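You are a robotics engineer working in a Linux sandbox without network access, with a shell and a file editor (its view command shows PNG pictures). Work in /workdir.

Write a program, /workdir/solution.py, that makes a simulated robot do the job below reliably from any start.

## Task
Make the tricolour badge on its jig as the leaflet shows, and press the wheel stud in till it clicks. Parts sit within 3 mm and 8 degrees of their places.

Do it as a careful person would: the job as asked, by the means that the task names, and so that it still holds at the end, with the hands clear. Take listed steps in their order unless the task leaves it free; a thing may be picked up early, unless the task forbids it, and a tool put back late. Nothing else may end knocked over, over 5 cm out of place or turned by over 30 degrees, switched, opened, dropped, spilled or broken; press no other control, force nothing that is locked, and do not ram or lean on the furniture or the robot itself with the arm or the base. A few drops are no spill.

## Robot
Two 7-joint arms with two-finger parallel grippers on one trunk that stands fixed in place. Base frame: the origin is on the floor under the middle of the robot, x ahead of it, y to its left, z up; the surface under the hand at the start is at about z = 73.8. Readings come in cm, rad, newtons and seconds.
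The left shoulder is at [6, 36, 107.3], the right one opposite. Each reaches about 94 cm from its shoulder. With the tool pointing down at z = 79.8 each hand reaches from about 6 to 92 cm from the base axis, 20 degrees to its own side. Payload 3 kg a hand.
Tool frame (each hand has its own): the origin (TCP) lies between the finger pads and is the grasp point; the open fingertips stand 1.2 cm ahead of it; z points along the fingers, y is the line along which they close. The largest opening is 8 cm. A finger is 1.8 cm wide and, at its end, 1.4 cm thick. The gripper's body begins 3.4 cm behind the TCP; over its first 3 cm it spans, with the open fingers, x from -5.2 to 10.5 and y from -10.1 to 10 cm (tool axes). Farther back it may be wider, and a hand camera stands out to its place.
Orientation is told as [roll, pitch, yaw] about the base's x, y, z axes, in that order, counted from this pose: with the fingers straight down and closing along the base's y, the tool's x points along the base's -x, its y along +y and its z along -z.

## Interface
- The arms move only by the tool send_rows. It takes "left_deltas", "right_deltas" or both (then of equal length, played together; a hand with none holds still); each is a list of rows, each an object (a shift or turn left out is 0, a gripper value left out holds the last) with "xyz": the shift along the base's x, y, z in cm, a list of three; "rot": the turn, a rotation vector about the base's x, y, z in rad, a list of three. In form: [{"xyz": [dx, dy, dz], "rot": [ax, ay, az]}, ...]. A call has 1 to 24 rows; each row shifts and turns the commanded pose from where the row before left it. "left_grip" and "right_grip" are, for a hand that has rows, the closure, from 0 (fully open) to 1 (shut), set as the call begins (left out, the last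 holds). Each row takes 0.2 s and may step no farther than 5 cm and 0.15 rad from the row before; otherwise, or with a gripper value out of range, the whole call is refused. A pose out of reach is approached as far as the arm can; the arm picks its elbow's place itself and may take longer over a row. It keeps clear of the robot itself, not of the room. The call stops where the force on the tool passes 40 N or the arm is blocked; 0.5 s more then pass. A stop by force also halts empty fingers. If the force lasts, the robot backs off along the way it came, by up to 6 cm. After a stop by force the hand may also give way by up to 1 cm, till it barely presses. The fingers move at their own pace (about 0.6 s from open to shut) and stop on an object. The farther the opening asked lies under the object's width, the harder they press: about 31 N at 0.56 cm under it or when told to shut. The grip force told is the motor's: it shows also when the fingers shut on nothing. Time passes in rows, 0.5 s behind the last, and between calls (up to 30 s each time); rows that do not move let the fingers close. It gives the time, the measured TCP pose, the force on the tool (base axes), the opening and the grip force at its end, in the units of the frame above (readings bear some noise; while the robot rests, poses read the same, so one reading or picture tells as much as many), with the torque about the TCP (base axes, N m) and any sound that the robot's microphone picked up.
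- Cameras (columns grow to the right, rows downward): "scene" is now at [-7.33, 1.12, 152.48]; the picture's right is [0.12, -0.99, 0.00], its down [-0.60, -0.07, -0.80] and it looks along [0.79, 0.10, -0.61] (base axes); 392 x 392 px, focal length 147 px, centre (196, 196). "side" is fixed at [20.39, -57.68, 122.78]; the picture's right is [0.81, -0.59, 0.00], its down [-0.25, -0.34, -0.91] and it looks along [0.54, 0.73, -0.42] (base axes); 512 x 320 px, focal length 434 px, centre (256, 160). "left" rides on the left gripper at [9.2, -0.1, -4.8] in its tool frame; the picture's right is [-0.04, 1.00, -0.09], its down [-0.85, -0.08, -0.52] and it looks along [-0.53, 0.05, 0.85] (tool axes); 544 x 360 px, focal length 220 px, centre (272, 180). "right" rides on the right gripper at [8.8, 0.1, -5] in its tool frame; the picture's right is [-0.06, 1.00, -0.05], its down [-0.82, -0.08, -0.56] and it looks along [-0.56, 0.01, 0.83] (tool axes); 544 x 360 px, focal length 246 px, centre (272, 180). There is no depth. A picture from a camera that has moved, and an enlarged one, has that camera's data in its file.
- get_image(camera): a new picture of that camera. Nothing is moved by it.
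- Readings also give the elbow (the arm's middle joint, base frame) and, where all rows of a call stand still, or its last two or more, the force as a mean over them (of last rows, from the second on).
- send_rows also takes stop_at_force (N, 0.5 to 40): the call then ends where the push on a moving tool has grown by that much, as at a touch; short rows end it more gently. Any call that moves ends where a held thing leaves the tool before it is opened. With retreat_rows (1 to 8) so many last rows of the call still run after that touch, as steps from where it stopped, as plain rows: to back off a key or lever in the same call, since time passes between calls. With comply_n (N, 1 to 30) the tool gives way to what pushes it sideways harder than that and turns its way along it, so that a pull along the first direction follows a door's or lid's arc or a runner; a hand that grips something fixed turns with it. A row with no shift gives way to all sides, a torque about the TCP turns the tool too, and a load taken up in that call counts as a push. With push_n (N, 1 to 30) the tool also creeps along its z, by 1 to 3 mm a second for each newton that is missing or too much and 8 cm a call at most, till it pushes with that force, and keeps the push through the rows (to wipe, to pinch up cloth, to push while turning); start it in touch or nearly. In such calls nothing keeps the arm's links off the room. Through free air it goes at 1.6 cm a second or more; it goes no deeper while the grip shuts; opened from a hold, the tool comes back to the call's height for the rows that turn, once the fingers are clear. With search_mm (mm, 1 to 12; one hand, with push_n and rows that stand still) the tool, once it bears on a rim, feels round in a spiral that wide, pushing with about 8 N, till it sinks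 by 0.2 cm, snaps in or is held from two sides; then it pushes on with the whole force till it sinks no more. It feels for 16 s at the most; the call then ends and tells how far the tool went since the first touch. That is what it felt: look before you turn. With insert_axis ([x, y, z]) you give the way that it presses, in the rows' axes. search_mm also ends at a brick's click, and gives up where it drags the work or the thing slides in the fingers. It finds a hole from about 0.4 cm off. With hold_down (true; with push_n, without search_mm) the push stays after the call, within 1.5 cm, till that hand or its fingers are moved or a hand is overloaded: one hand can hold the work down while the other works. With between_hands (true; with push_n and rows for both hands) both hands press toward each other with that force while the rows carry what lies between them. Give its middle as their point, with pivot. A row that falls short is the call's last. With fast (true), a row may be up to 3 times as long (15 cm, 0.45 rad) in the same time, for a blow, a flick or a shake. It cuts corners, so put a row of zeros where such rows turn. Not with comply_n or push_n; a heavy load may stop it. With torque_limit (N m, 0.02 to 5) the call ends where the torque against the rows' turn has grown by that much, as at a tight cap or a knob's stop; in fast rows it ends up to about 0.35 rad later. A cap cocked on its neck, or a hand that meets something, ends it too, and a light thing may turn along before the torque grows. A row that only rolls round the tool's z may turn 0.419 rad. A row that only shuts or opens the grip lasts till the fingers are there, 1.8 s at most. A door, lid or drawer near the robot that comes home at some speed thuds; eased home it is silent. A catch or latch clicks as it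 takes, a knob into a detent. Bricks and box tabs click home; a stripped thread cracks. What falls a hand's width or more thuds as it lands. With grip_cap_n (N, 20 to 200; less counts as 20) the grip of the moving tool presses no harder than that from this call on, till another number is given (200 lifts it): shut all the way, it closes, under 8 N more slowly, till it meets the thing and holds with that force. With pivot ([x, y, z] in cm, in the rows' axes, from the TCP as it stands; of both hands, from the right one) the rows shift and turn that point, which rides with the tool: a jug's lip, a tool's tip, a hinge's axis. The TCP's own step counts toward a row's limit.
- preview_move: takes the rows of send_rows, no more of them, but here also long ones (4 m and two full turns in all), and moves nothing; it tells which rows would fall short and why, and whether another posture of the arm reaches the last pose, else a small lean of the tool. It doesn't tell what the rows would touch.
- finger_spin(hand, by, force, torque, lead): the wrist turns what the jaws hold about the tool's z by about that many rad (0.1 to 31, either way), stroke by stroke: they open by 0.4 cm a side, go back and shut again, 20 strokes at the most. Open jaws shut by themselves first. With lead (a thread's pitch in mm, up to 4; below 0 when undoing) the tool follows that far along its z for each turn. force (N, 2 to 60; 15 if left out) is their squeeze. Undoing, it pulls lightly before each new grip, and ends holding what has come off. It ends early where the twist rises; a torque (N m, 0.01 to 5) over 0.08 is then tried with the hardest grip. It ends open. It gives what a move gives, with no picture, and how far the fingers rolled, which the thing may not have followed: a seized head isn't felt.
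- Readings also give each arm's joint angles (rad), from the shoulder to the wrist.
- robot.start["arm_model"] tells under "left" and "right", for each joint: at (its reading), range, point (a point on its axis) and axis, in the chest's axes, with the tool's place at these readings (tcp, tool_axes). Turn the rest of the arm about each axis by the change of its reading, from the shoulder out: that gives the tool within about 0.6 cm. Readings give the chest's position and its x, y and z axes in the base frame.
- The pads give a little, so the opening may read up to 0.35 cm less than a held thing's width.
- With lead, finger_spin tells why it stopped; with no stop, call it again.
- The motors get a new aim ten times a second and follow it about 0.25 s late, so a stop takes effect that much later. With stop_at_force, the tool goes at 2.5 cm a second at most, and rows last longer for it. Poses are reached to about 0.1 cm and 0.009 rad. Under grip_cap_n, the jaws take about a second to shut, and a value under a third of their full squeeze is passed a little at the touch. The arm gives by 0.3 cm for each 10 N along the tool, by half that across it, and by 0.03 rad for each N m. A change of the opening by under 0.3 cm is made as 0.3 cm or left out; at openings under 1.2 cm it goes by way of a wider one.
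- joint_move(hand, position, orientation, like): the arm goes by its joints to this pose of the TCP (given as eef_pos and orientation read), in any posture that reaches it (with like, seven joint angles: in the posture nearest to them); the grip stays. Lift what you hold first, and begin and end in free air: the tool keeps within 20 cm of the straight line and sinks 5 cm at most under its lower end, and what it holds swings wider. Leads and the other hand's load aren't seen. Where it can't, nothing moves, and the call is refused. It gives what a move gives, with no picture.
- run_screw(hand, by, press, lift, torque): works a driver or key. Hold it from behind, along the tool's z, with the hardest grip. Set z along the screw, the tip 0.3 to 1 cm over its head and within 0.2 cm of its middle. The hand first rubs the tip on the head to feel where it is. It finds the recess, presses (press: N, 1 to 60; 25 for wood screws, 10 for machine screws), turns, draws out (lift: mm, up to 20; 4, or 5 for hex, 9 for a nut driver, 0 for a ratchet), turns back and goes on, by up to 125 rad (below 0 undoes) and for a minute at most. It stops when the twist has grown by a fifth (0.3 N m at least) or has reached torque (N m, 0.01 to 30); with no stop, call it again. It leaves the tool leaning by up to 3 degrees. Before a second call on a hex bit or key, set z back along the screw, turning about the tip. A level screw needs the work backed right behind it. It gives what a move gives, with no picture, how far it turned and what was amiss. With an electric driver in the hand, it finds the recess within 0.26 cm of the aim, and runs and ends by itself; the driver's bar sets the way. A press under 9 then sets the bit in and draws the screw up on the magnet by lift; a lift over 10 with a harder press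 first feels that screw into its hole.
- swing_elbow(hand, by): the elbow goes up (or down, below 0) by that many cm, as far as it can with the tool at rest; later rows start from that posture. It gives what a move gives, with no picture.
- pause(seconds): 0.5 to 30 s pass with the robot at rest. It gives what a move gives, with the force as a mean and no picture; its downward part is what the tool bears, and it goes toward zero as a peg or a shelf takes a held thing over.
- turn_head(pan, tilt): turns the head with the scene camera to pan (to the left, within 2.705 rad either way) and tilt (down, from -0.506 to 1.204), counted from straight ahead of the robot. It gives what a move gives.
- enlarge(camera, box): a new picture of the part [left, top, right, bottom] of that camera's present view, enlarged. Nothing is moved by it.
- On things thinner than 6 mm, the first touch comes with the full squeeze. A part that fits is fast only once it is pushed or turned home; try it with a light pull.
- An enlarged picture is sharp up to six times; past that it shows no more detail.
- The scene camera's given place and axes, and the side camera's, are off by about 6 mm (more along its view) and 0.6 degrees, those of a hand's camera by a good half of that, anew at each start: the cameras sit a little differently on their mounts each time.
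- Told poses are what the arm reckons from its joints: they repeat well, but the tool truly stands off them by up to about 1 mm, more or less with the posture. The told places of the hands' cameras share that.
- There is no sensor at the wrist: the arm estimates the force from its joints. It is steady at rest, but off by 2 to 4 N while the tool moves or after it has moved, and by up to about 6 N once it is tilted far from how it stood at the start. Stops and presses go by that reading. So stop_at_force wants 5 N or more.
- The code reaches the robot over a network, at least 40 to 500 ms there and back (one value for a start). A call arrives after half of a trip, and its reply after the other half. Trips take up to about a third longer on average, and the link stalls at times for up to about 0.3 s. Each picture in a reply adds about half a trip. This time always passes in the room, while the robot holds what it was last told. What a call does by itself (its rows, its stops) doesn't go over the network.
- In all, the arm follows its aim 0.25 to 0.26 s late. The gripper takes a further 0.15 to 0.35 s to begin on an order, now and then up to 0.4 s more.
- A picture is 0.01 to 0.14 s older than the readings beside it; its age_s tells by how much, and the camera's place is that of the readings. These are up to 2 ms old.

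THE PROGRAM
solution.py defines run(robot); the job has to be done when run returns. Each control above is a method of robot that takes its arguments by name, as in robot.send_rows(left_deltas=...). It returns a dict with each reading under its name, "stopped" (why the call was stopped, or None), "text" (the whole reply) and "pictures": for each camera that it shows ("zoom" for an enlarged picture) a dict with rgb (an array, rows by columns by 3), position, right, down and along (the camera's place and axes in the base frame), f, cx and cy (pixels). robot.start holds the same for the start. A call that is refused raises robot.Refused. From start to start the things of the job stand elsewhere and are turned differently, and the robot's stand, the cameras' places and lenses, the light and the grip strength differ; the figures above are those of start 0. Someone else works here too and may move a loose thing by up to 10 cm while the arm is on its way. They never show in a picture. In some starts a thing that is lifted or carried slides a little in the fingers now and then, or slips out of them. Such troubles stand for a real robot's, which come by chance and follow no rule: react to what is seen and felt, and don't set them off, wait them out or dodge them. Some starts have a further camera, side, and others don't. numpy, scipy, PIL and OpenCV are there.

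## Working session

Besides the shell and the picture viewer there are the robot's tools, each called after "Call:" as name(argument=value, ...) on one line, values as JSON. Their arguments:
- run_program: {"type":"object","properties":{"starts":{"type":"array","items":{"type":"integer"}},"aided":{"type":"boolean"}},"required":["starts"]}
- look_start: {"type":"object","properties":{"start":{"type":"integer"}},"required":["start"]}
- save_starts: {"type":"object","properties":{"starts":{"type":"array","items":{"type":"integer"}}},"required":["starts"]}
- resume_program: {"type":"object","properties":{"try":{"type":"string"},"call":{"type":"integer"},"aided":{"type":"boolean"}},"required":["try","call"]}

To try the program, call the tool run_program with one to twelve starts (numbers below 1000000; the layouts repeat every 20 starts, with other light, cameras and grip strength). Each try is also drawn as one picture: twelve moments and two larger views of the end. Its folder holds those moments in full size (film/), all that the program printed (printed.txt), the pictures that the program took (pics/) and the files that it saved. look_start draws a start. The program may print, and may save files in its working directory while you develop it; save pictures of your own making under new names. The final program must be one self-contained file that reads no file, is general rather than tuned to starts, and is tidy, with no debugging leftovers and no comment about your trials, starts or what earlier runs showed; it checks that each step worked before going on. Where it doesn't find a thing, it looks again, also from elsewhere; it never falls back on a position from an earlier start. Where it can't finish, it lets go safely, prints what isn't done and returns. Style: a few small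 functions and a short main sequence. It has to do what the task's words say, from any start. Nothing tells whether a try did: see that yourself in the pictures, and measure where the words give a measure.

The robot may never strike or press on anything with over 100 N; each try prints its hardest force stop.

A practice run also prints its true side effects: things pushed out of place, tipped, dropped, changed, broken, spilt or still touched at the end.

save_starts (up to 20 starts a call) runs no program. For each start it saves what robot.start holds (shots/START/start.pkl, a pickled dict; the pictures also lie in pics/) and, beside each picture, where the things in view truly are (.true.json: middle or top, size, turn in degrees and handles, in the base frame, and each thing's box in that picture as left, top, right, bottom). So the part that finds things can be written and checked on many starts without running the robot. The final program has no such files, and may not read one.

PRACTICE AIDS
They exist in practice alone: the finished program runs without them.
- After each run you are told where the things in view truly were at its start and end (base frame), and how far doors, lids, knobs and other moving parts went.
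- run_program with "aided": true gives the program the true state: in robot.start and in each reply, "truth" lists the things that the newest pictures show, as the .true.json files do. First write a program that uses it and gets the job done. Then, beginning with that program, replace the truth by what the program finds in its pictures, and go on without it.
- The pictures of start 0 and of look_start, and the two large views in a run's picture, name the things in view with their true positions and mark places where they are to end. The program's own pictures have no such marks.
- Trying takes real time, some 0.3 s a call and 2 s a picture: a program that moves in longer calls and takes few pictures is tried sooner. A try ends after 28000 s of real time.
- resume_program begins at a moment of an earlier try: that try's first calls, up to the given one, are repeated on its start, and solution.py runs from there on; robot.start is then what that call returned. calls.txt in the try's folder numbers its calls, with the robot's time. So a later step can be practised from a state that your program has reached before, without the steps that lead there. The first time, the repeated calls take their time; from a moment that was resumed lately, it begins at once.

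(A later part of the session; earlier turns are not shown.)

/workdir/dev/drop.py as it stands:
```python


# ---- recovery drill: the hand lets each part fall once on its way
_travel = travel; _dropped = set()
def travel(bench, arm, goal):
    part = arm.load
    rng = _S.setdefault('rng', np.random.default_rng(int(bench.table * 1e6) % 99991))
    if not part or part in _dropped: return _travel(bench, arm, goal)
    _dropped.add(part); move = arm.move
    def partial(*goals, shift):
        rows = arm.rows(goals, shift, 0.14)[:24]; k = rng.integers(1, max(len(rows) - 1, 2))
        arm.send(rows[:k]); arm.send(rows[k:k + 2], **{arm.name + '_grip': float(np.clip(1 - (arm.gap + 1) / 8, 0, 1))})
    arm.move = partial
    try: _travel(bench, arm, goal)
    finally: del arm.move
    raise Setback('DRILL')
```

```bash
cd /workdir && cat src/b_shapes.py src/c_vision.py
```

```text
# ---------------------------------------------------------------- the things of the job


def pleats(inner, outer, angles):
    heights = np.where(np.arange(len(angles)) % 2, 0.7, 0.1)
    return np.stack([np.c_[arc(radius, angles), heights] for radius in (inner, outer)], 1)


def rosette_shape(count, radius, hub, hole, foot):
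    return Shape([
        pleats(hub, radius + 0.07, np.linspace(0, 2 * np.pi, 2 * count + 1)),
        lathe([(foot, 0), (radius, 0), (radius, 0.087), (hub, 0.087)], 48),
        lathe([(hub, 0.087), (hub, 0.7), (hole + 0.08, 0.7), (hole, 0.62), (hole, -0.55),
               (foot - 0.12, -0.55), (foot, -0.43), (foot, 0)], 24)], 0.2)


def fan_shape():
    share = np.linspace(-1, 1, 27)
    inner, outer = arc(1.33, 0.967 * share), arc(3.95, 1.02 * share)
    sheet = np.stack([level(inner, 0), level(outer, 0), level(outer, 0.09), level(inner, 0.09)], 1)
    eyelet = lathe([(0.458, 0.65), (0.458, 0.705), (0.27, 0.705), (0.27, 0)], 20) + [FAN_EYELET, 0, 0]
    return Shape([pleats(1.34, 4.01, 0.988 * share), capped(*sheet), eyelet], 0.2)


def tail_shape():
    outline = mirrored([*arc(0.58, np.arange(4) * 30 * DEG), (-0.37, 0.585), (-1.8, 1), (-10, 1), (-9, 0)])
    eyelet = lathe([(0.27, 0.3), (0.53, 0.3), (0.53, 0.31), (0.27, 0.31), (0.27, 0.3), (0.53, 0.3)], 20)
    return Shape([prism(outline, 0, 0.3), eyelet], 0.1)


def back_shape():
    def pin(x, y, z, height):
        return lathe([(0, 0), (0.22, 0), (0.22, height - 0.11), (0.12, height), (0, height)], 12) + [x, y, z]

    bar = rectangle(0.75, 1.45, -1.8, 1.8)
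    return Shape([
        lathe([(0.34, 0), (2.7, 0), (2.7, 0.69), (0.44, 0.69), (0.34, 0.6), (0.34, 0)], 48),
        prism(mirrored([(-1.5, 2.33), (-3.37, 2.58), (-3.97, 0.81)]), 0.003, 0.22),
        capped(level(rectangle(0.87, 1.33, -1.68, 1.68), -0.6), level(bar, -0.48), level(bar, 0)),
        *(pin(x, y, 0.69, 0.56) for x, y in arc(FAN_EYELET, FAN_TURNS)),
        *(pin(*seat[:3, 3], 0.46) for seat in TAIL_SEATS.values()),
        *(apply(turned(z=a + np.pi), box(1.56, 2.62, -0.03, 0.03, 0.69, 1.1)) for a in FAN_TURNS)])


def stud_shape():
    return Shape([lathe([(0.29, 0), (1.2, 0), (1.2, 0.7), (1.1, 0.8), (0, 0.8)]),
                  lathe([(0, -2.6), (0.17, -2.6), (0.29, -2.48), (0.29, 0)], 20),
                  lathe([(0.85, 0.8), (0.85, 0.805), (0, 0.805)])], 0.1)


def slotted_block(origin):
    outer, slot = rectangle(-3.57, 2.29, -2.25, 2.25), rectangle(0.68, 1.46, -1.85, 1.85)
    loops = [level(slot, -0.8), level(outer, -0.8), level(outer, 0), level(slot, 0), level(slot, -0.8)]
    return np.array(loops) + origin


def jig_shape():
    steps = mirrored([(0.8, 1.5), (0.8, 1.22), (0.68, 1.1), (0.2, 1.1)])
    rest = capped(*[[(-0.4, y, -0.8), (0.4, y, -0.8), (0.4, y, z), (-0.4, y, z)] for z, y in steps])
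    return Shape([slab(-15.15, 4.83, -6.8, 6.8, -JIG_HEIGHT, -0.79, 0.28), slotted_block(0),
                  *(apply(seat @ shifted(-7.5, 0, -0.235), rest) for seat in TAIL_SEATS.values())], 0.25)


def tail_board_shape():
    risers = [box(x - 0.37, x + 0.37, y - 0.7, y + 0.7, 0.9, 1.8) for x in (-1.4, -8.0) for y in (-4.8, 0, 4.8)]
    return Shape([slab(-10.75, 10.75, -7.5, 7.5, 0, 0.95, 0.15), slotted_block([7.2, 0, 1.75]), *risers], 0.3)


def rosette_board_shape():
    def tube(x, y, outer, inner, top):
        return lathe([(inner, 0.9), (outer, 0.9), (outer, top), (inner, top), (inner, 0.9)], 16) + [x, y, 0]

    holders = [tube(-6.2, -4.8, 1.7, 1.33, 1.88), tube(1.4, -4.8, 1.1, 0.73, 1.88), tube(7.6, -4.8, 0.8, 0.36, 3.7),
               *(tube(x, 4.8, 0.8, 0, 1.8) for x in (-7.2, -0.4, 6.4))]
    return Shape([slab(-10.75, 10.75, -9.5, 9.5, 0, 0.95, 0.15), *holders], 0.3)


def fingers_shape(gap):
    pad = [(-0.9, -0.57), (0.9, -0.57), (0.9, 0.86), (0.66, 1.2), (-0.66, 1.2), (-0.9, 0.86)]
    link = capped(level(rectangle(-0.9, 0.9, 0.78, 1.44), -0.57),
                  *(level(rectangle(-1.05, 1.05, 1.76, 2.55), z) for z in (-2.23, -3.4)))
    finger = [prism(pad, 0, 0.95)[..., [0, 2, 1]], prism(pad, 0.95, 1.44)[..., [0, 2, 1]], link]
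    return Shape([(solid + [0, gap / 2, 0]) * [1, side, 1] for side in (1, -1) for solid in finger], 0.1)


JIG_HEIGHT = 3.5
FAN_EYELET = 2.145
FAN_TURNS = np.array([0, 120, -120]) * DEG
TAIL_SEATS = {"green": pose((-2.94, -1.91, 0.22), (0, 0, 14 * DEG)),
              "white": pose((-3.44, 0, 0.22)),
              "orange": pose((-2.94, 1.91, 0.22), (0, 0, -14 * DEG))}


FINGERTIP = 1.2  # ahead of the TCP
LEANS = (0, -10, 10, -20, 20, -27, 27, -33, 33, -39, 39, -45, 45)
UPRIGHT, NEVER = (-10, 20), (1, 0)  # ranges of leans
OVERTURNED = pose((0, 0, 0.7), (np.pi, 0, 0))
PROPPED = [turned(x, y) for tilt in range(50, 131, 16) for x, y in arc(tilt * DEG, np.arange(0, 360, 12) * DEG)]

# A grip is the tool's pose in the part's frame, the width between the pads, how little it is liked,
# and whether it is fine enough to seat the part with; other grips only lay it down elsewhere.
Grip = namedtuple("Grip", "frame width cost fine")


def pinches(point, heading, width, cost=0.0, leans=LEANS, fine=UPRIGHT, depth=FINGERTIP):
    """Grips with the pads, depth cm ahead of the TCP, on a point: from above or leaning, and either way round."""
    return [Grip(pose(point, (0, 0, (heading + half) * DEG)) @ DOWN @ turned(y=lean * DEG) @ shifted(z=-depth),
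                 width, cost + abs(lean) / 20, fine[0] <= lean <= fine[1]) for lean in leans for half in (0, 180)]


def headings(step, start=0, end=360):
    return [turned(z=a * DEG) for a in np.arange(start, end, step)]


def tilts(*angles):
    """No tilt, and each of these angles in every direction."""
    rings = [arc(a * DEG, np.arange(0, 360, 60 / k) * DEG) for k, a in enumerate(angles, 1)]
    return [np.eye(4)] + [turned(x, y) for ring in rings for x, y in ring]


class Thing:
    """Something to be found. It lies with one of its turns and leans, its middle about level cm over the table."""

    def __init__(self, name, shape, look, turns, leans=(np.eye(4),), level=2.0, slack=LEVEL):
        self.name, self.shape, self.look, self.level, self.slack = name, shape, look, level, slack
        self.attitudes = [lean @ turn for lean in leans for turn in turns]
        self.outlines = turns[::1 + (len(turns) - 1) // 24]
        self.tumbled = []
        self.pose, self.seen_closely = None, False

    def middle(self):
        return apply(self.pose, self.shape.middle)

    def spans(self, frame, margin=0.0):
        """Whether that pose lies over this thing or its margin."""
        if self.pose is None or frame is None:
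            return False
        corners, point = self.shape.vertices, (inverse(self.pose) @ frame)[:3, 3]
        return ((corners.min(0) - margin < point) & (point < corners.max(0) + margin))[:2].all()


class Part(Thing):
    """A part of the badge. It belongs on any one of its seats, which are poses in its support's frame.

    It is let go at one of its releases, counted from the seat; the later ones leave more room for the hand.
    Its anchor is the point that goes onto a pin or into a hole.
    Its host is the loose rosette, if any, that has the hole; once well in that, it goes onward cm farther.
    After a fall it may lie in one of its tumbled attitudes; on its face it is taken by one of its back grips.
    The fingertips aim to pass a thin part by its bite, unless they meet what it lies on.
    """

    def __init__(self, name, shape, look, turns, *leans, support, seats, grips, has_face=True, on_edge=(),
                 pleated=False, bite=0.0, anchor=(0, 0, 0), host=None, onward=0.0, rest=None,
                 releases=(shifted(z=0.08),)):
        super().__init__(name, shape, look, turns, *leans, slack=FREE)
        sides = [np.eye(4), OVERTURNED][:1 + has_face]
        self.tumbled = [[lean @ turn @ side for lean in tilts(12, 24, 38) for turn in turns] for side in sides]
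        self.tumbled[0] += [turn @ side for side in on_edge for turn in turns]
        if has_face:
            self.tumbled.append([lean @ turn for lean in PROPPED for turn in self.outlines])
        self.back_grips = [grip._replace(frame=side @ grip.frame, fine=False) for grip in grips for side in sides[1:]]
        self.support, self.seats, self.grips, self.pleated, self.bite = support, seats, grips, pleated, bite
        self.anchor, self.host, self.onward, self.rest, self.releases = anchor, host, onward, rest, releases
        self.tried = []

    def times_tried(self, tool):
        """How often the hand has set out for about that pose on account of this part."""
        return sum(distance(tool, other) < 3 and np.sum(tool[:3, :3] * other[:3, :3]) > 2.8 for other in self.tried)

    def apart(self, a, b):
        """How far two poses of the part are from each other, where it is most."""
        return np.linalg.norm(apply(a - b, self.shape.vertices), axis=1).max()


def back_part(jig):
    rim = [grip for z in (0.05, 0.3) for heading in (0, -12, 12)
           for grip in pinches((0, 0, z), heading, 5.36, 2 * z + abs(heading) / 20)]
    pins = [grip for a in FAN_TURNS for grip in pinches((*arc(-1.07, a)[0], 0.75), a / DEG, 4.0, 4, fine=NEVER)]
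    return Part("back", back_shape(), "black", headings(10), tilts(11, 22),
                support=jig, seats=[np.eye(4)], grips=rim + pins)


def tail_part(colour, back):
    grips = [grip for x in np.linspace(-9, -2.4, 7)
             for grip in pinches((x, 0, -0.15), 0, 2.0, abs(x + 5.7), fine=(-10, 10))]
    grips += [grip for a in (0, -25, 25)
              for grip in pinches((*arc(0.4, a * DEG)[0], -0.15), a, 1.2, 4 + abs(a) / 25, fine=NEVER)]
    on_edge = [turned(x=a * DEG) for a in (-84, -68, -52, 52, 68, 84)]
    return Part(colour + " tail", tail_shape(), colour, headings(3), support=back, seats=[TAIL_SEATS[colour]],
                grips=grips, bite=0.18, has_face=False, on_edge=on_edge,
                rest=apply(TAIL_SEATS[colour], (-7.5, 0, 0)), releases=[pose((0, 0, 0.08), (0, 6 * DEG, 0))])


def fan_part(back):
    grips = [grip for z in (0.12, 0.36) for a in (0, -13, 13, -26, 26)
             for grip in pinches((*arc(2.46, a * DEG)[0], z), 90 + a, 2.96, 2 * z + abs(a) / 15,
                                 fine=UPRIGHT if abs(a) < 20 else NEVER)]
    on_edge = [turned(x=tilt * DEG) @ turned(z=a * DEG) for tilt in (60, 90, 120) for a in (60, 90, 120, 270)]
    releases = [pose((0.8, 0, 0.08), (0, -a * DEG, 0)) @ shifted(-0.8) for a in (0, 4, 7, 10)]
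    return Part("fan", fan_shape(), "orange pleats", headings(3), tilts(14), support=back, grips=grips, on_edge=on_edge,
                seats=[pose((0, 0, 0.69), (0, 0, a)) for a in FAN_TURNS], pleated=True, anchor=(FAN_EYELET, 0, 0),
                releases=releases)


def rosette_part(name, shape, look, pleat_count, width, back, height, host=None):
    grips = [grip for z in (0.15, 0.35) for heading in range(0, 180, 15)
             for grip in pinches((0, 0, z), heading, width, 2 * z)]
    pitch = 360 / pleat_count
    return Part(name, shape, look, headings(pitch / 4, 0, pitch), tilts(8, 16, 24, 32), support=back,
                seats=[shifted(z=height) @ turn for turn in headings(10)], grips=grips, pleated=True, host=host)


def stud_part(back, rosette):
    """The stud is round, so its frame is always rolled to have y level; its fine grips close along y."""
    leans = (0, -20, -30, -40, -45, -50, -55, -70, -90, -110, -125, -140, 50, 70, 90, 110, 125, 140)
    across = [grip for depth in (0.6, 0.95) for grip in pinches((0, 0, 0.4), 0, 2.4, depth, leans, (-55, 0), depth)]
    slopes = [turned(y=a * DEG) for a in (90, 70)]
    askew = [Grip(shifted(z=z) @ inverse(slope) @ grip.frame, width, grip.cost, False) for slope in slopes
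             for heading, z, width in ((20, 0.4, 2.5), (35, 0.4, 2.6), (48, 0.4, 2.8), (70, -0.7, 3.7), (90, -0.8, 3.6))
             for side in (1, -1) for grip in pinches((0, 0, 0), side * heading, width, 6 + heading / 45, depth=0.7)]
    lying = [turn @ slope for slope in slopes for turn in headings(7.5)]
    stud = Part("wheel stud", stud_shape(), "navy", lying + [np.eye(4), DOWN],
                support=back, seats=[shifted(z=2.79) @ turn for turn in headings(10)], grips=across + askew,
                has_face=False, host=rosette, onward=1.65, releases=[shifted(z=0.3)])
    stud.back_grips = [grip._replace(frame=DOWN @ grip.frame) for heading in range(0, 180, 15)
                       for grip in pinches((0, 0, 1.5), heading, 0.58, fine=NEVER)]
    return stud


def badge_layers(jig):
    """The parts in the leaflet's order, with those together that lie side by side."""
    back = back_part(jig)
    large = rosette_part("large rosette", rosette_shape(28, 2.73, 0.896, 0.694, 1.234), "white pleats",
                         28, 5.5, back, 1.39)
    small = rosette_part("small rosette", rosette_shape(20, 1.82, 0.543, 0.343, 0.645), "green",
                         20, 3.7, back, 2.09, large)
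    return [[back], [tail_part(colour, back) for colour in TAIL_SEATS], [fan_part(back) for _ in FAN_TURNS],
            [large], [small], [stud_part(back, small)]]


# ---------------------------------------------------------------- pictures

CONFIRMED, FOUND, SURE = 0.27, 0.35, 0.48  # scores of a fit
ABOUT_LEVEL = np.cos(15 * DEG)
GAMMA = 2.2
NARROW = 2.5  # pixels: a narrower face shows no crease
BLOOM = 2.0  # pixels
MAP_CELL = 0.25
FAINT = 0.3  # the likeness of a pleated part's plain side, and of what lies on another part
HUES = {"white": (1, 1, 1), "green": (1, 3, 1), "orange": (6, 3, 1)}


class View:
    """A picture, its camera, and the (shape, pose) pairs that may stand in front of things."""

    def __init__(self, picture, correction=np.eye(4), blockers=()):
        self.rgb = np.asarray(picture["rgb"], np.float32)
        self.light = cv2.GaussianBlur(self.rgb ** GAMMA, (0, 0), 0.8)
        self.camera = camera_pose(picture) @ correction
        self.eye = self.camera[:3, 3]
        self.f = picture["f"]
        self.centre = np.array([picture["cx"], picture["cy"]]) - 0.5
        self.size = np.array(self.rgb.shape[1::-1])
        self.blockers = list(blockers)

    def behind(self, blockers):
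        """The same view with more in the way."""
        view = copy(self)
        view.blockers = self.blockers + blockers
        return view

    def project(self, points):
        local = (points - self.eye) @ self.camera[:3, :3]
        return self.centre + self.f * local[..., :2] / np.maximum(local[..., 2:], 0.1)

    def scale(self, point):
        """Pixels per cm at a point."""
        return self.f / max((point - self.eye) @ self.camera[:3, 2], 0.1)

    def contains(self, pixels, margin=3):
        return ((pixels > margin) & (pixels < self.size - 1 - margin)).all(-1)


def camera_pose(picture):
    frame = pose(picture["position"])
    axes = np.array([picture["right"], picture["down"], picture["along"]]).T
    frame[:3, :3] = Rotation.from_matrix(axes).as_matrix()
    return frame


def hidden(points, triangles, eye):
    """Which points lie behind one of the triangles, seen from the eye."""
    corners = triangles - eye
    sides = np.cross(corners, np.roll(corners, 1, 1))
    volume = (sides[:, 0] * corners[:, 1]).sum(1)
    sides = (sides[abs(volume) > 1e-6] / volume[abs(volume) > 1e-6, None, None]).astype(np.float32)
    rays = (points - eye - 0.03 * unit(points - eye)).astype(np.float32)
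    a, b, c = (rays @ sides[:, k].T for k in range(3))
    return ((a >= 0) & (b >= 0) & (c >= 0) & (a + b + c > 1)).any(1)


def visible_edges(shape, frame, view, most=3000):
    """Numbers of the shape's edge points that should show in the view."""
    eye = apply(inverse(frame), view.eye)
    world = apply(frame, shape.points)
    widths = np.einsum("nkj,nj->nk", shape.faces, unit(eye - shape.points)) * view.scale(world.mean(0))
    outline, crease = widths.prod(1) < 0, shape.sharp & (abs(widths).min(1) > NARROW)
    chosen = np.flatnonzero((outline | crease) & view.contains(view.project(world)))
    chosen = chosen[chosen * 0.618034 % 1 * len(chosen) < most]
    for other, place in view.blockers + [(shape, frame)]:
        chosen = chosen[~hidden(world[chosen], apply(place, other.triangles), view.eye)]
    return chosen


def match_edges(view, points, tangents, reach):
    """Searches across each edge point, up to reach cm, for a step in colour.

    Returns the pixels found, the directions searched, how clear and parallel each step is (0 to 1),
    and how much the brightness rises there (-1 to 1).
    """
    pixels = view.project(points)
    along = unit(view.project(points + 0.01 * tangents) - pixels)
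    across = along[:, ::-1] * [1, -1]
    span = max(reach * view.scale(points.mean(0)), 2.0)
    offsets = np.arange(-int(span) - 2, int(span) + 3)
    line = pixels[:, None] + offsets[:, None] * across[:, None]
    strips = np.array([cv2.remap(view.light, (line + k * along[:, None]).astype(np.float32), None,
                                 cv2.INTER_LINEAR, borderMode=cv2.BORDER_REPLICATE) for k in (-1.5, 0, 1.5)])
    profile = strips.mean(0)
    slope, step = (np.linalg.norm(p[:, 2:] - p[:, :-2], axis=2) / 2 for p in (profile, profile ** (1 / GAMMA)))
    drift = np.linalg.norm(strips[2] ** (1 / GAMMA) - strips[0] ** (1 / GAMMA), axis=2)[:, 2:-2] / 3
    before, peak, after, step = slope[:, :-2], slope[:, 1:-1], slope[:, 2:], step[:, 1:-1]
    where = offsets[2:-2] + (after - before) / np.maximum(2 * (2 * peak - before - after), 1e-6)
    contrast = np.where((peak >= before) & (peak > after), np.maximum(step - 1.0, 0), 0)
    weight = contrast / (contrast + 1.5) * np.cos(np.arctan2(drift, step)) ** 4
    best = np.argmax(np.sqrt(contrast) * np.exp(-(offsets[2:-2] / span) ** 2), 1)
    rise = np.tanh(np.log((profile[:, 4:].max(2) + 1) / (profile[:, :-4].max(2) + 1)))
    where, weight, rise = (table[np.arange(len(best)), best] for table in (where, weight, rise))
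    return pixels + np.where(weight > 0, where, span)[:, None] * across, across, weight, rise


def edge_equations(shape, frame, view, index, reach):
    """Per edge point: its misfit in cm, how that changes with the pose and with bloom, its weight, and its normal."""
    points, tangents = shape.points[index], shape.tangents[index] @ frame[:3, :3].T
    found, across, weight, rise = match_edges(view, apply(frame, points), tangents, reach)

    def misfit(step):
        return ((view.project(apply(nudged(frame, step), points)) - found) * across).sum(1)

    error, scale = misfit(np.zeros(6)), view.scale(apply(frame, shape.middle))
    slopes = [(misfit(step) - error) / 1e-4 for step in 1e-4 * np.eye(6)]
    return error / scale, np.stack([*slopes, -rise], 1) / scale, weight, across


def fit_pose(shape, guess, view, reaches=(0.2, 0.15, 0.1, 0.06, 0.04, 0.04), slack=FREE):
    """Lays the shape on the edges in the view, allowing for bloom: bright areas look a little wider than they are.

    Also returns a score: the share of the edges that is really there, in the direction where it is least.
    """
    x, stiffness = np.zeros(7), 1 / np.square([*slack, BLOOM])
    pixel = 1 / view.scale(apply(guess, shape.middle))
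    for number, reach in enumerate(reaches):
        frame = nudged(guess, x[:6])
        if number % 3 == 0:
            index = visible_edges(shape, frame, view)
        if len(index) <= 10:
            return frame, 0.0
        error, jacobian, weight, across = edge_equations(shape, frame, view, index, reach)
        error += jacobian[:, 6] * x[6]
        for _ in range(6):
            trust = weight / (1 + (error / max(reach / 3, pixel / 2)) ** 2) / 0.1 ** 2
            normal = jacobian.T @ (trust[:, None] * jacobian) + np.diag(stiffness)
            step = -np.linalg.solve(normal, jacobian.T @ (trust * error) + stiffness * x)
            x, error = x + step, error + jacobian @ step
    support = weight * np.exp(-(error / max(0.03, pixel)) ** 2)
    return nudged(guess, x[:6]), eigvalsh(across.T * support @ across, across.T @ across + 4 * np.eye(2))[0]


def edge_field(view, shrink):
    """Per pixel of the shrunk picture: its edge's direction as a doubled angle, sized by its clearness."""
    small = cv2.resize(np.sqrt(view.rgb + 8), None, fx=shrink, fy=shrink, interpolation=cv2.INTER_AREA)
    slope = cv2.Sobel(small, -1, 1, 0) + 1j * cv2.Sobel(small, -1, 0, 1)
    field = (slope ** 2).sum(2) / ((abs(slope) ** 2).sum(2) + 12)
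    return gaussian_filter(field, 1.0).astype(np.complex64)


def rank_poses(shape, guesses, view, radius, grain):
    """Slides each guess up to radius cm across the view, in steps of grain, to where its edges agree best."""
    middle = apply(guesses[0], shape.middle)
    shrink, steps = 1 / (grain * view.scale(middle)), int(radius / grain)
    windows = sliding_window_view(np.pad(edge_field(view, shrink), (steps, steps + 1)), (2 * steps + 1,) * 2)
    ranked = []
    for guess in guesses:
        index = visible_edges(shape, guess, view, 400)
        points = apply(guess, shape.points[index])
        pixels = view.project(points)
        along = unit(view.project(points + 0.01 * shape.tangents[index] @ guess[:3, :3].T) - pixels) @ [1, 1j]
        columns, rows = ((pixels + 0.5) * shrink).astype(int).T
        wanted = -np.conj(along ** 2).astype(np.complex64)
        votes = np.tensordot(wanted, windows[rows, columns], 1).real / (len(index) + 10)
        down, right = np.unravel_index(votes.argmax(), votes.shape)
        ranked.append((votes.max(), pose(view.camera[:3, :2] @ [right - steps, down - steps] * grain) @ guess))
    return [frame for _, frame in sorted(ranked, key=lambda entry: -entry[0])]


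def good_fits(shape, guesses, view, radius, depth, slack=FREE):
    """A few fits, with their scores, from guesses that may be off by radius across and by depth along the view."""
    middle = apply(guesses[0], shape.middle)
    ray, grain = unit(middle - view.eye), min(shape.radius / 45, 3.5 / view.scale(middle))
    fits = []
    for guess in rank_poses(shape, guesses, view, radius, grain)[:24]:
        deeper = [pose(k * ray) @ guess for k in depth * np.array([0, -1, -2 / 3, -1 / 3, 1 / 3, 2 / 3, 1])]
        start = rank_poses(shape, deeper, view, 5 * grain, grain)[0]
        fits.append(fit_pose(shape, start, view, np.geomspace(3 * grain, 0.04, 6), slack))
    starts = [frame for frame, _ in sorted(fits, key=score_of)[-3:]]
    starts += [pose(0.3 * ray) @ starts[-1], pose(-0.3 * ray) @ starts[-1], guesses[0]]
    return [fit_pose(shape, start, view, slack=slack) for start in starts]


def follow(shape, guess, view, radius, *groups, slack=FREE, lying=True):
    """The shape's pose near the guess, turned like it or like an attitude from the groups; None if it isn't there.

    Unless the picture clearly tells otherwise, what is lying loose counts as level, and anything else as unmoved.
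    A weaker fit will do for a shape that is just where it was expected.
    """
    def merit(fit):
        return score_of(fit) / (1 if lying else 1 + 0.15 * min(distance(fit[0], guess), 2))

    frame, score = max(good_fits(shape, [guess], view, radius, radius, slack), key=merit)
    for attitudes in groups:
        if score < SURE:
            guesses = [pose(apply(guess, shape.middle)) @ attitude @ pose(-shape.middle) for attitude in attitudes]
            frame, score = max((frame, score), *good_fits(shape, guesses, view, radius, 1.3 * radius, slack), key=merit)
    if lying and frame[2, 2] > ABOUT_LEVEL:
        flat, flat_score = fit_pose(shape, levelled(shape, frame), view, slack=LEVEL)
        if flat_score > 0.93 * score:
            frame, score = flat, max(score, flat_score)
    leeway = 0.6 if shape.radius > 10 else 0.3 if radius <= 1 else 0.0
    return frame if score > (CONFIRMED if distance(frame, guess) < leeway else FOUND) else None


def levelled(shape, frame):
    return pose(apply(frame, shape.middle), (0, 0, np.arctan2(frame[1, 0], frame[0, 0]))) @ pose(-shape.middle)


def score_of(fit):
    return fit[1]


def likeness(rgb, look):
    """How much each pixel has that look, from 0 to 1; rgb is counted in multiples of the table's colour."""
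    def ramp(value, low, high):
        return np.clip((value - low) / (high - low), 0, 1)

    r, g, b = np.moveaxis(rgb + 0.02, 2, 0)
    grey = ramp((rgb.min(2) + 0.02) / (rgb.max(2) + 0.02), 0.66, 0.8)
    ripple = abs(np.log(g) - gaussian_filter(np.log(g), 1.5))
    ripple = ramp(gaussian_filter(np.minimum(ripple, 0.12), 1.5), 0.015, 0.07)
    white, orange = grey * ramp(g, 1.0, 1.7), ramp(r / g, 1.45, 1.75) * ramp(r, 0.8, 1.6)
    return {"green": ramp(g / np.maximum(r, b), 1.2, 1.6),
            "navy": ramp(b / np.maximum(r, g), 1.15, 1.55),
            "teal": ramp(b / r, 1.3, 1.8),
            "walnut": ramp(r / g, 1.35, 1.55) * ramp(g, 1.2, 0.8),
            "wood": ramp(r / b, 1.2, 1.45) * ramp(r / g, 1.65, 1.45),
            "black": grey * ramp(g, 1.0, 0.55),
            "white": white,
            "orange": orange,
            "white pleats": np.maximum(grey * ripple * ramp(g, 0.4, 0.7), FAINT * white),
            "orange pleats": np.maximum(ramp(r / g, 1.5, 2.0) * ripple, FAINT * orange)}[look]


def paint(canvas, triangles, values):
    """Fills triangles, given in pixels, so that the highest value stays on top."""
    for k in np.argsort(values):
        cv2.fillConvexPoly(canvas, np.clip(16 * triangles[k], -1e6, 1e6).astype(np.int32), float(values[k]), shift=4)
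    return canvas


def silhouette(view, bodies):
    """The pixels that the (shape, pose) pairs cover, as ones."""
    canvas = np.zeros(view.rgb.shape[:2], np.float32)
    for shape, frame in bodies:
        paint(canvas, view.project(apply(frame, shape.triangles)), np.ones(len(shape.triangles)))
    return canvas


def has_its_hue(thing, frame, view):
    """Tells a part from its look-alikes of other colours."""
    inside = silhouette(view, [(thing.shape, frame)]) > silhouette(view, view.blockers)
    hue, seen = thing.look.split()[0], unit(view.rgb[inside]).sum(0)
    if hue == "navy":
        return likeness(view.rgb, hue)[inside].sum() > 0.2 * inside.sum()
    return hue not in HUES or hue == max(HUES, key=lambda name: unit(HUES[name]) @ seen)


def from_above(view, others, z):
    """Lays the view on the height z: the places, their colours against the table's, and which are in sight."""
    places = np.dstack(np.meshgrid(np.arange(25, 105, MAP_CELL), np.arange(-75, 75, MAP_CELL), z))
    pixels = view.project(places).astype(np.float32)
    sight = (1 - silhouette(view, view.blockers)) * np.maximum(1 - silhouette(view, others), FAINT)
    rgb = cv2.remap(view.rgb, pixels, None, cv2.INTER_LINEAR, borderMode=cv2.BORDER_REPLICATE)
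    sight = cv2.remap(cv2.erode(sight, np.ones((5, 5))), pixels, None, cv2.INTER_NEAREST)
    by_wood = gaussian_filter((rgb[..., 0] > 1.4 * rgb[..., 2]) * sight, 3 / MAP_CELL) > 0.1
    bare = by_wood & (sight > FAINT) & (rgb.min(2) > 0.77 * rgb.max(2))
    table = np.percentile(rgb[bare] if bare.sum() > 500 else view.rgb.reshape(-1, 3), 45, axis=0)
    return places, rgb / (table + 1), sight


def propose(thing, view, others, table, least):
    """Rough poses, the likeliest first, where a patch has the thing's look and outline."""
    places, rgb, sight = from_above(view, others, table + thing.level)
    like, scores = likeness(rgb, thing.look) * sight, []
    rim = int(max(thing.shape.radius / 4, 1) / MAP_CELL)
    half = int(thing.shape.radius / MAP_CELL) + rim + 1
    outlines = [turn @ pose(-thing.shape.middle) for turn in thing.outlines]
    for outline in outlines:
        corners = apply(outline, thing.shape.triangles)[..., :2] / MAP_CELL + half
        inside = paint(np.zeros((2 * half + 1,) * 2, np.float32), corners, np.ones(len(corners)))
        around = cv2.dilate(inside, np.ones((3, 3)), iterations=rim) - inside
        kernel = inside / inside.sum() - around / around.sum()
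        scores.append(cv2.filter2D(like, -1, kernel, borderType=cv2.BORDER_CONSTANT))
    best, which = np.max(scores, 0), np.argmax(scores, 0)
    while best.max() > least:
        column, row = cv2.minMaxLoc(best)[3]
        yield pose(places[row, column]) @ outlines[which[row, column]]
        cv2.circle(best, (column, row), half - rim + 2, 0, -1)
```

View /workdir/runs/045_start150/film.png

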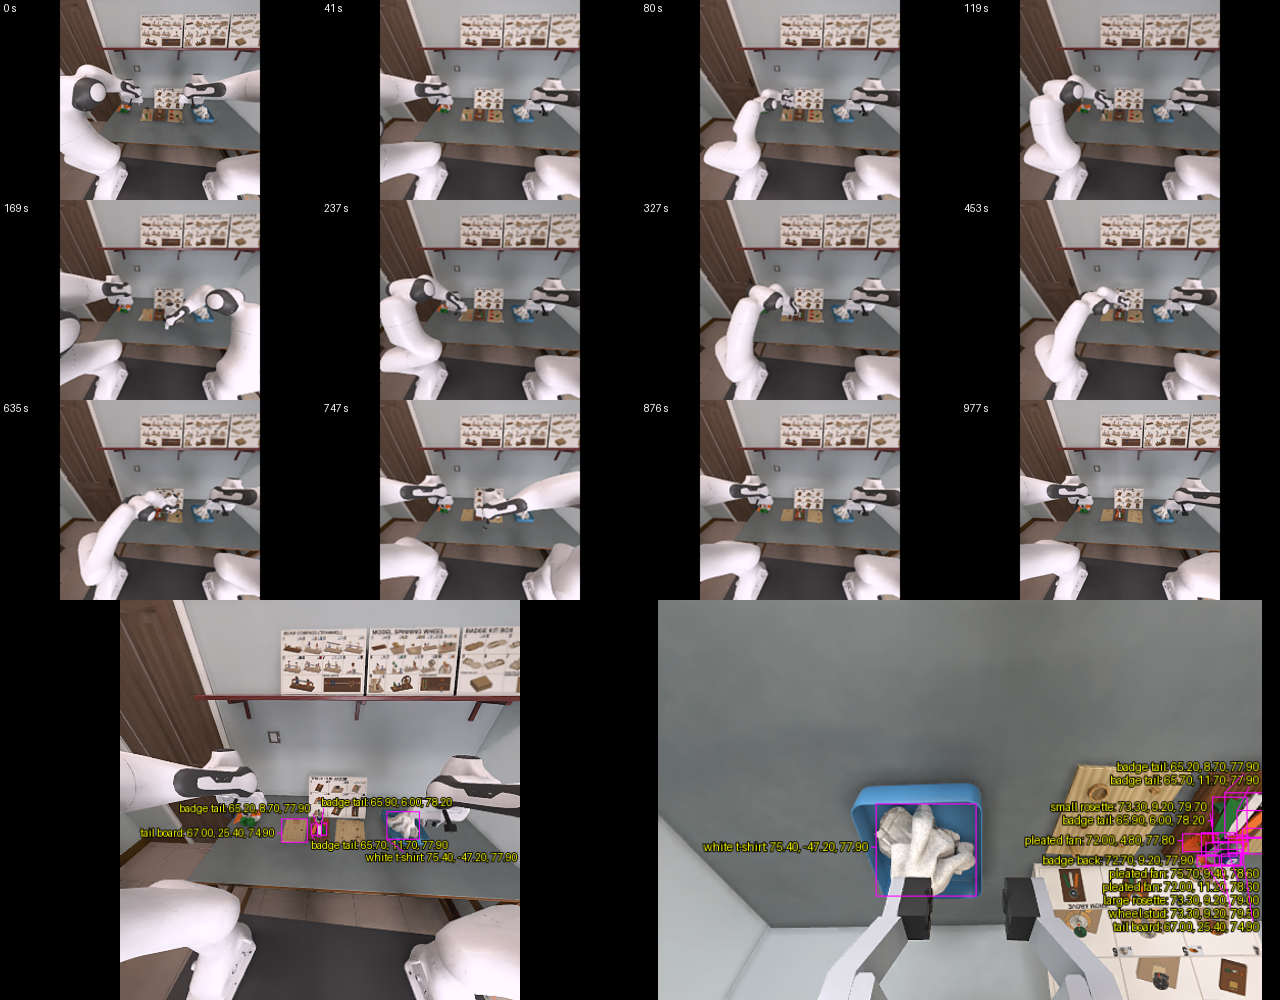

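```bash
cd /workdir && ls runs/045_start150/pics | wc -l; ls runs/045_start150/pics | grep png | tail -70 | tr '\n' ' '; grep -n enlarge runs/045_start150/calls.txt | tail -70 | tr '\n' ';'; cat dev/mont.py; cat dev/skip.py; cat build.sh
```

```text
274
250_zoom.png 253_zoom.png 255_zoom.png 260_zoom.png 270_zoom.png 272_zoom.png 278_zoom.png 282_zoom.png 285_zoom.png 289_zoom.png 299_zoom.png 301_zoom.png 305_zoom.png 310_zoom.png 314_zoom.png 316_zoom.png 321_zoom.png 330_zoom.png 333_zoom.png 338_zoom.png 342_zoom.png 344_zoom.png 346_zoom.png 348_zoom.png 351_zoom.png 353_zoom.png 357_zoom.png 376_zoom.png 377_zoom.png 380_zoom.png 381_zoom.png 384_zoom.png 385_zoom.png 386_zoom.png 388_zoom.png 389_zoom.png 391_zoom.png 392_zoom.png 393_zoom.png 397_zoom.png 408_zoom.png 409_zoom.png 412_zoom.png 413_zoom.png 417_zoom.png 418_zoom.png 419_zoom.png 421_zoom.png 426_zoom.png 444_zoom.png 445_zoom.png 446_zoom.png 453_zoom.png 462_zoom.png 464_zoom.png 470_zoom.png 474_zoom.png 476_zoom.png 480_zoom.png 490_zoom.png 492_zoom.png 497_zoom.png 503_zoom.png 505_zoom.png 512_zoom.png 523_zoom.png 525_zoom.png 530_zoom.png 542_zoom.png 545_zoom.png 213:213 363.6 s enlarge;215:215 366.0 s enlarge;217:217 368.6 s enlarge;222:222 378.4 s enlarge;231:231 395.5 s enlarge;233:233 398.3 s enlarge;238:238 405.1 s enlarge;242:242 411.9 s enlarge;245:245 419.5 s enlarge;249:249 426.1 s enlarge;258:258 444.3 s enlarge;260:260 447.3 s enlarge;263:263 454.1 s enlarge;268:268 463.7 s enlarge;272:272 473.3 s enlarge;274:274 475.8 s enlarge;278:278 482.3 s enlarge;287:287 499.1 s enlarge;289:289 505.3 s enlarge;294:294 511.9 s enlarge;298:298 520.3 s enlarge;300:300 522.7 s enlarge;302:302 526.8 s enlarge;304:304 529.3 s enlarge;306:306 534.7 s enlarge;308:308 537.2 s enlarge;312:312 543.4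 s enlarge;330:330 578.4 s enlarge;331:331 578.9 s enlarge;334:334 585.7 s enlarge;335:335 586.2 s enlarge;338:338 593.5 s enlarge;339:339 594.0 s enlarge;340:340 601.3 s enlarge;341:341 606.6 s enlarge;342:342 611.3 s enlarge;344:344 618.6 s enlarge;345:345 619.2 s enlarge;346:346 625.7 s enlarge;350:350 632.5 s enlarge;360:360 653.7 s enlarge;361:361 654.2 s enlarge;364:364 666.7 s enlarge;365:365 667.2 s enlarge;368:368 674.8 s enlarge;369:369 675.3 s enlarge;370:370 682.1 s enlarge;372:372 688.7 s enlarge;377:377 702.0 s enlarge;394:394 740.5 s enlarge;395:395 741.0 s enlarge;396:396 747.2 s enlarge;402:402 761.0 s enlarge;411:411 777.9 s enlarge;413:413 783.9 s enlarge;418:418 793.6 s enlarge;422:422 803.2 s enlarge;424:424 808.4 s enlarge;428:428 814.5 s enlarge;437:437 831.0 s enlarge;439:439 838.9 s enlarge;444:444 850.6 s enlarge;450:450 864.3 s enlarge;452:452 871.3 s enlarge;458:458 887.4 s enlarge;469:469 908.4 s enlarge;471:471 911.8 s enlarge;476:476 918.1 s enlarge;487:487 936.9 s enlarge;490:490 951.0 s enlarge;import sys
from PIL import Image
# usage: mont.py out cols scale rot files...
out, cols, sc, rot = sys.argv[1], int(sys.argv[2]), float(sys.argv[3]), int(sys.argv[4])
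ims = [Image.open(f).convert('RGB') for f in sys.argv[5:]]
ims = [i.rotate(rot).resize((int(i.width*sc), int(i.height*sc)), Image.LANCZOS) for i in ims]
w = max(i.width for i in ims); h = max(i.height for i in ims)
M = Image.new('RGB', (w*cols, h*((len(ims)+cols-1)//cols)))
for k, i in enumerate(ims): M.paste(i, (k % cols*w, k//cols*h))
M.save(out)

def _skip(wide, bench):
    for k, part in enumerate(bench.parts[:SKIP]):
        part.pose = bench.seats(part)[FANS[k - 4] if part.name == 'fan' else 0]; bench.set_joined(part, True)
    bench.layers = [l for l in bench.layers if any(p not in bench.joined for p in l)]
_wrap('leaflet_in', before=_skip)
#!/bin/sh
# usage: build.sh [dev [drop]]
cd /workdir; cat src/*.py > solution.py
if [ "$1" = dev ]; then (echo; cat dev/draw.py dev/debug.py) >> solution.py; fi
if [ "$2" = drop ]; then cat dev/drop.py >> solution.py; fi
python -c "import solution"
```

```bash
cd /workdir/runs/045_start150/pics && python /workdir/dev/mont.py /tmp/m150.jpg 4 0.75 180 353_zoom.png 357_zoom.png 376_zoom.png 377_zoom.png 381_zoom.png 385_zoom.png 386_zoom.png 388_zoom.png 389_zoom.png 391_zoom.png 392_zoom.png 393_zoom.png 397_zoom.png 408_zoom.png 409_zoom.png 413_zoom.png 418_zoom.png 419_zoom.png 421_zoom.png 426_zoom.png
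```

```text
(no output)
```

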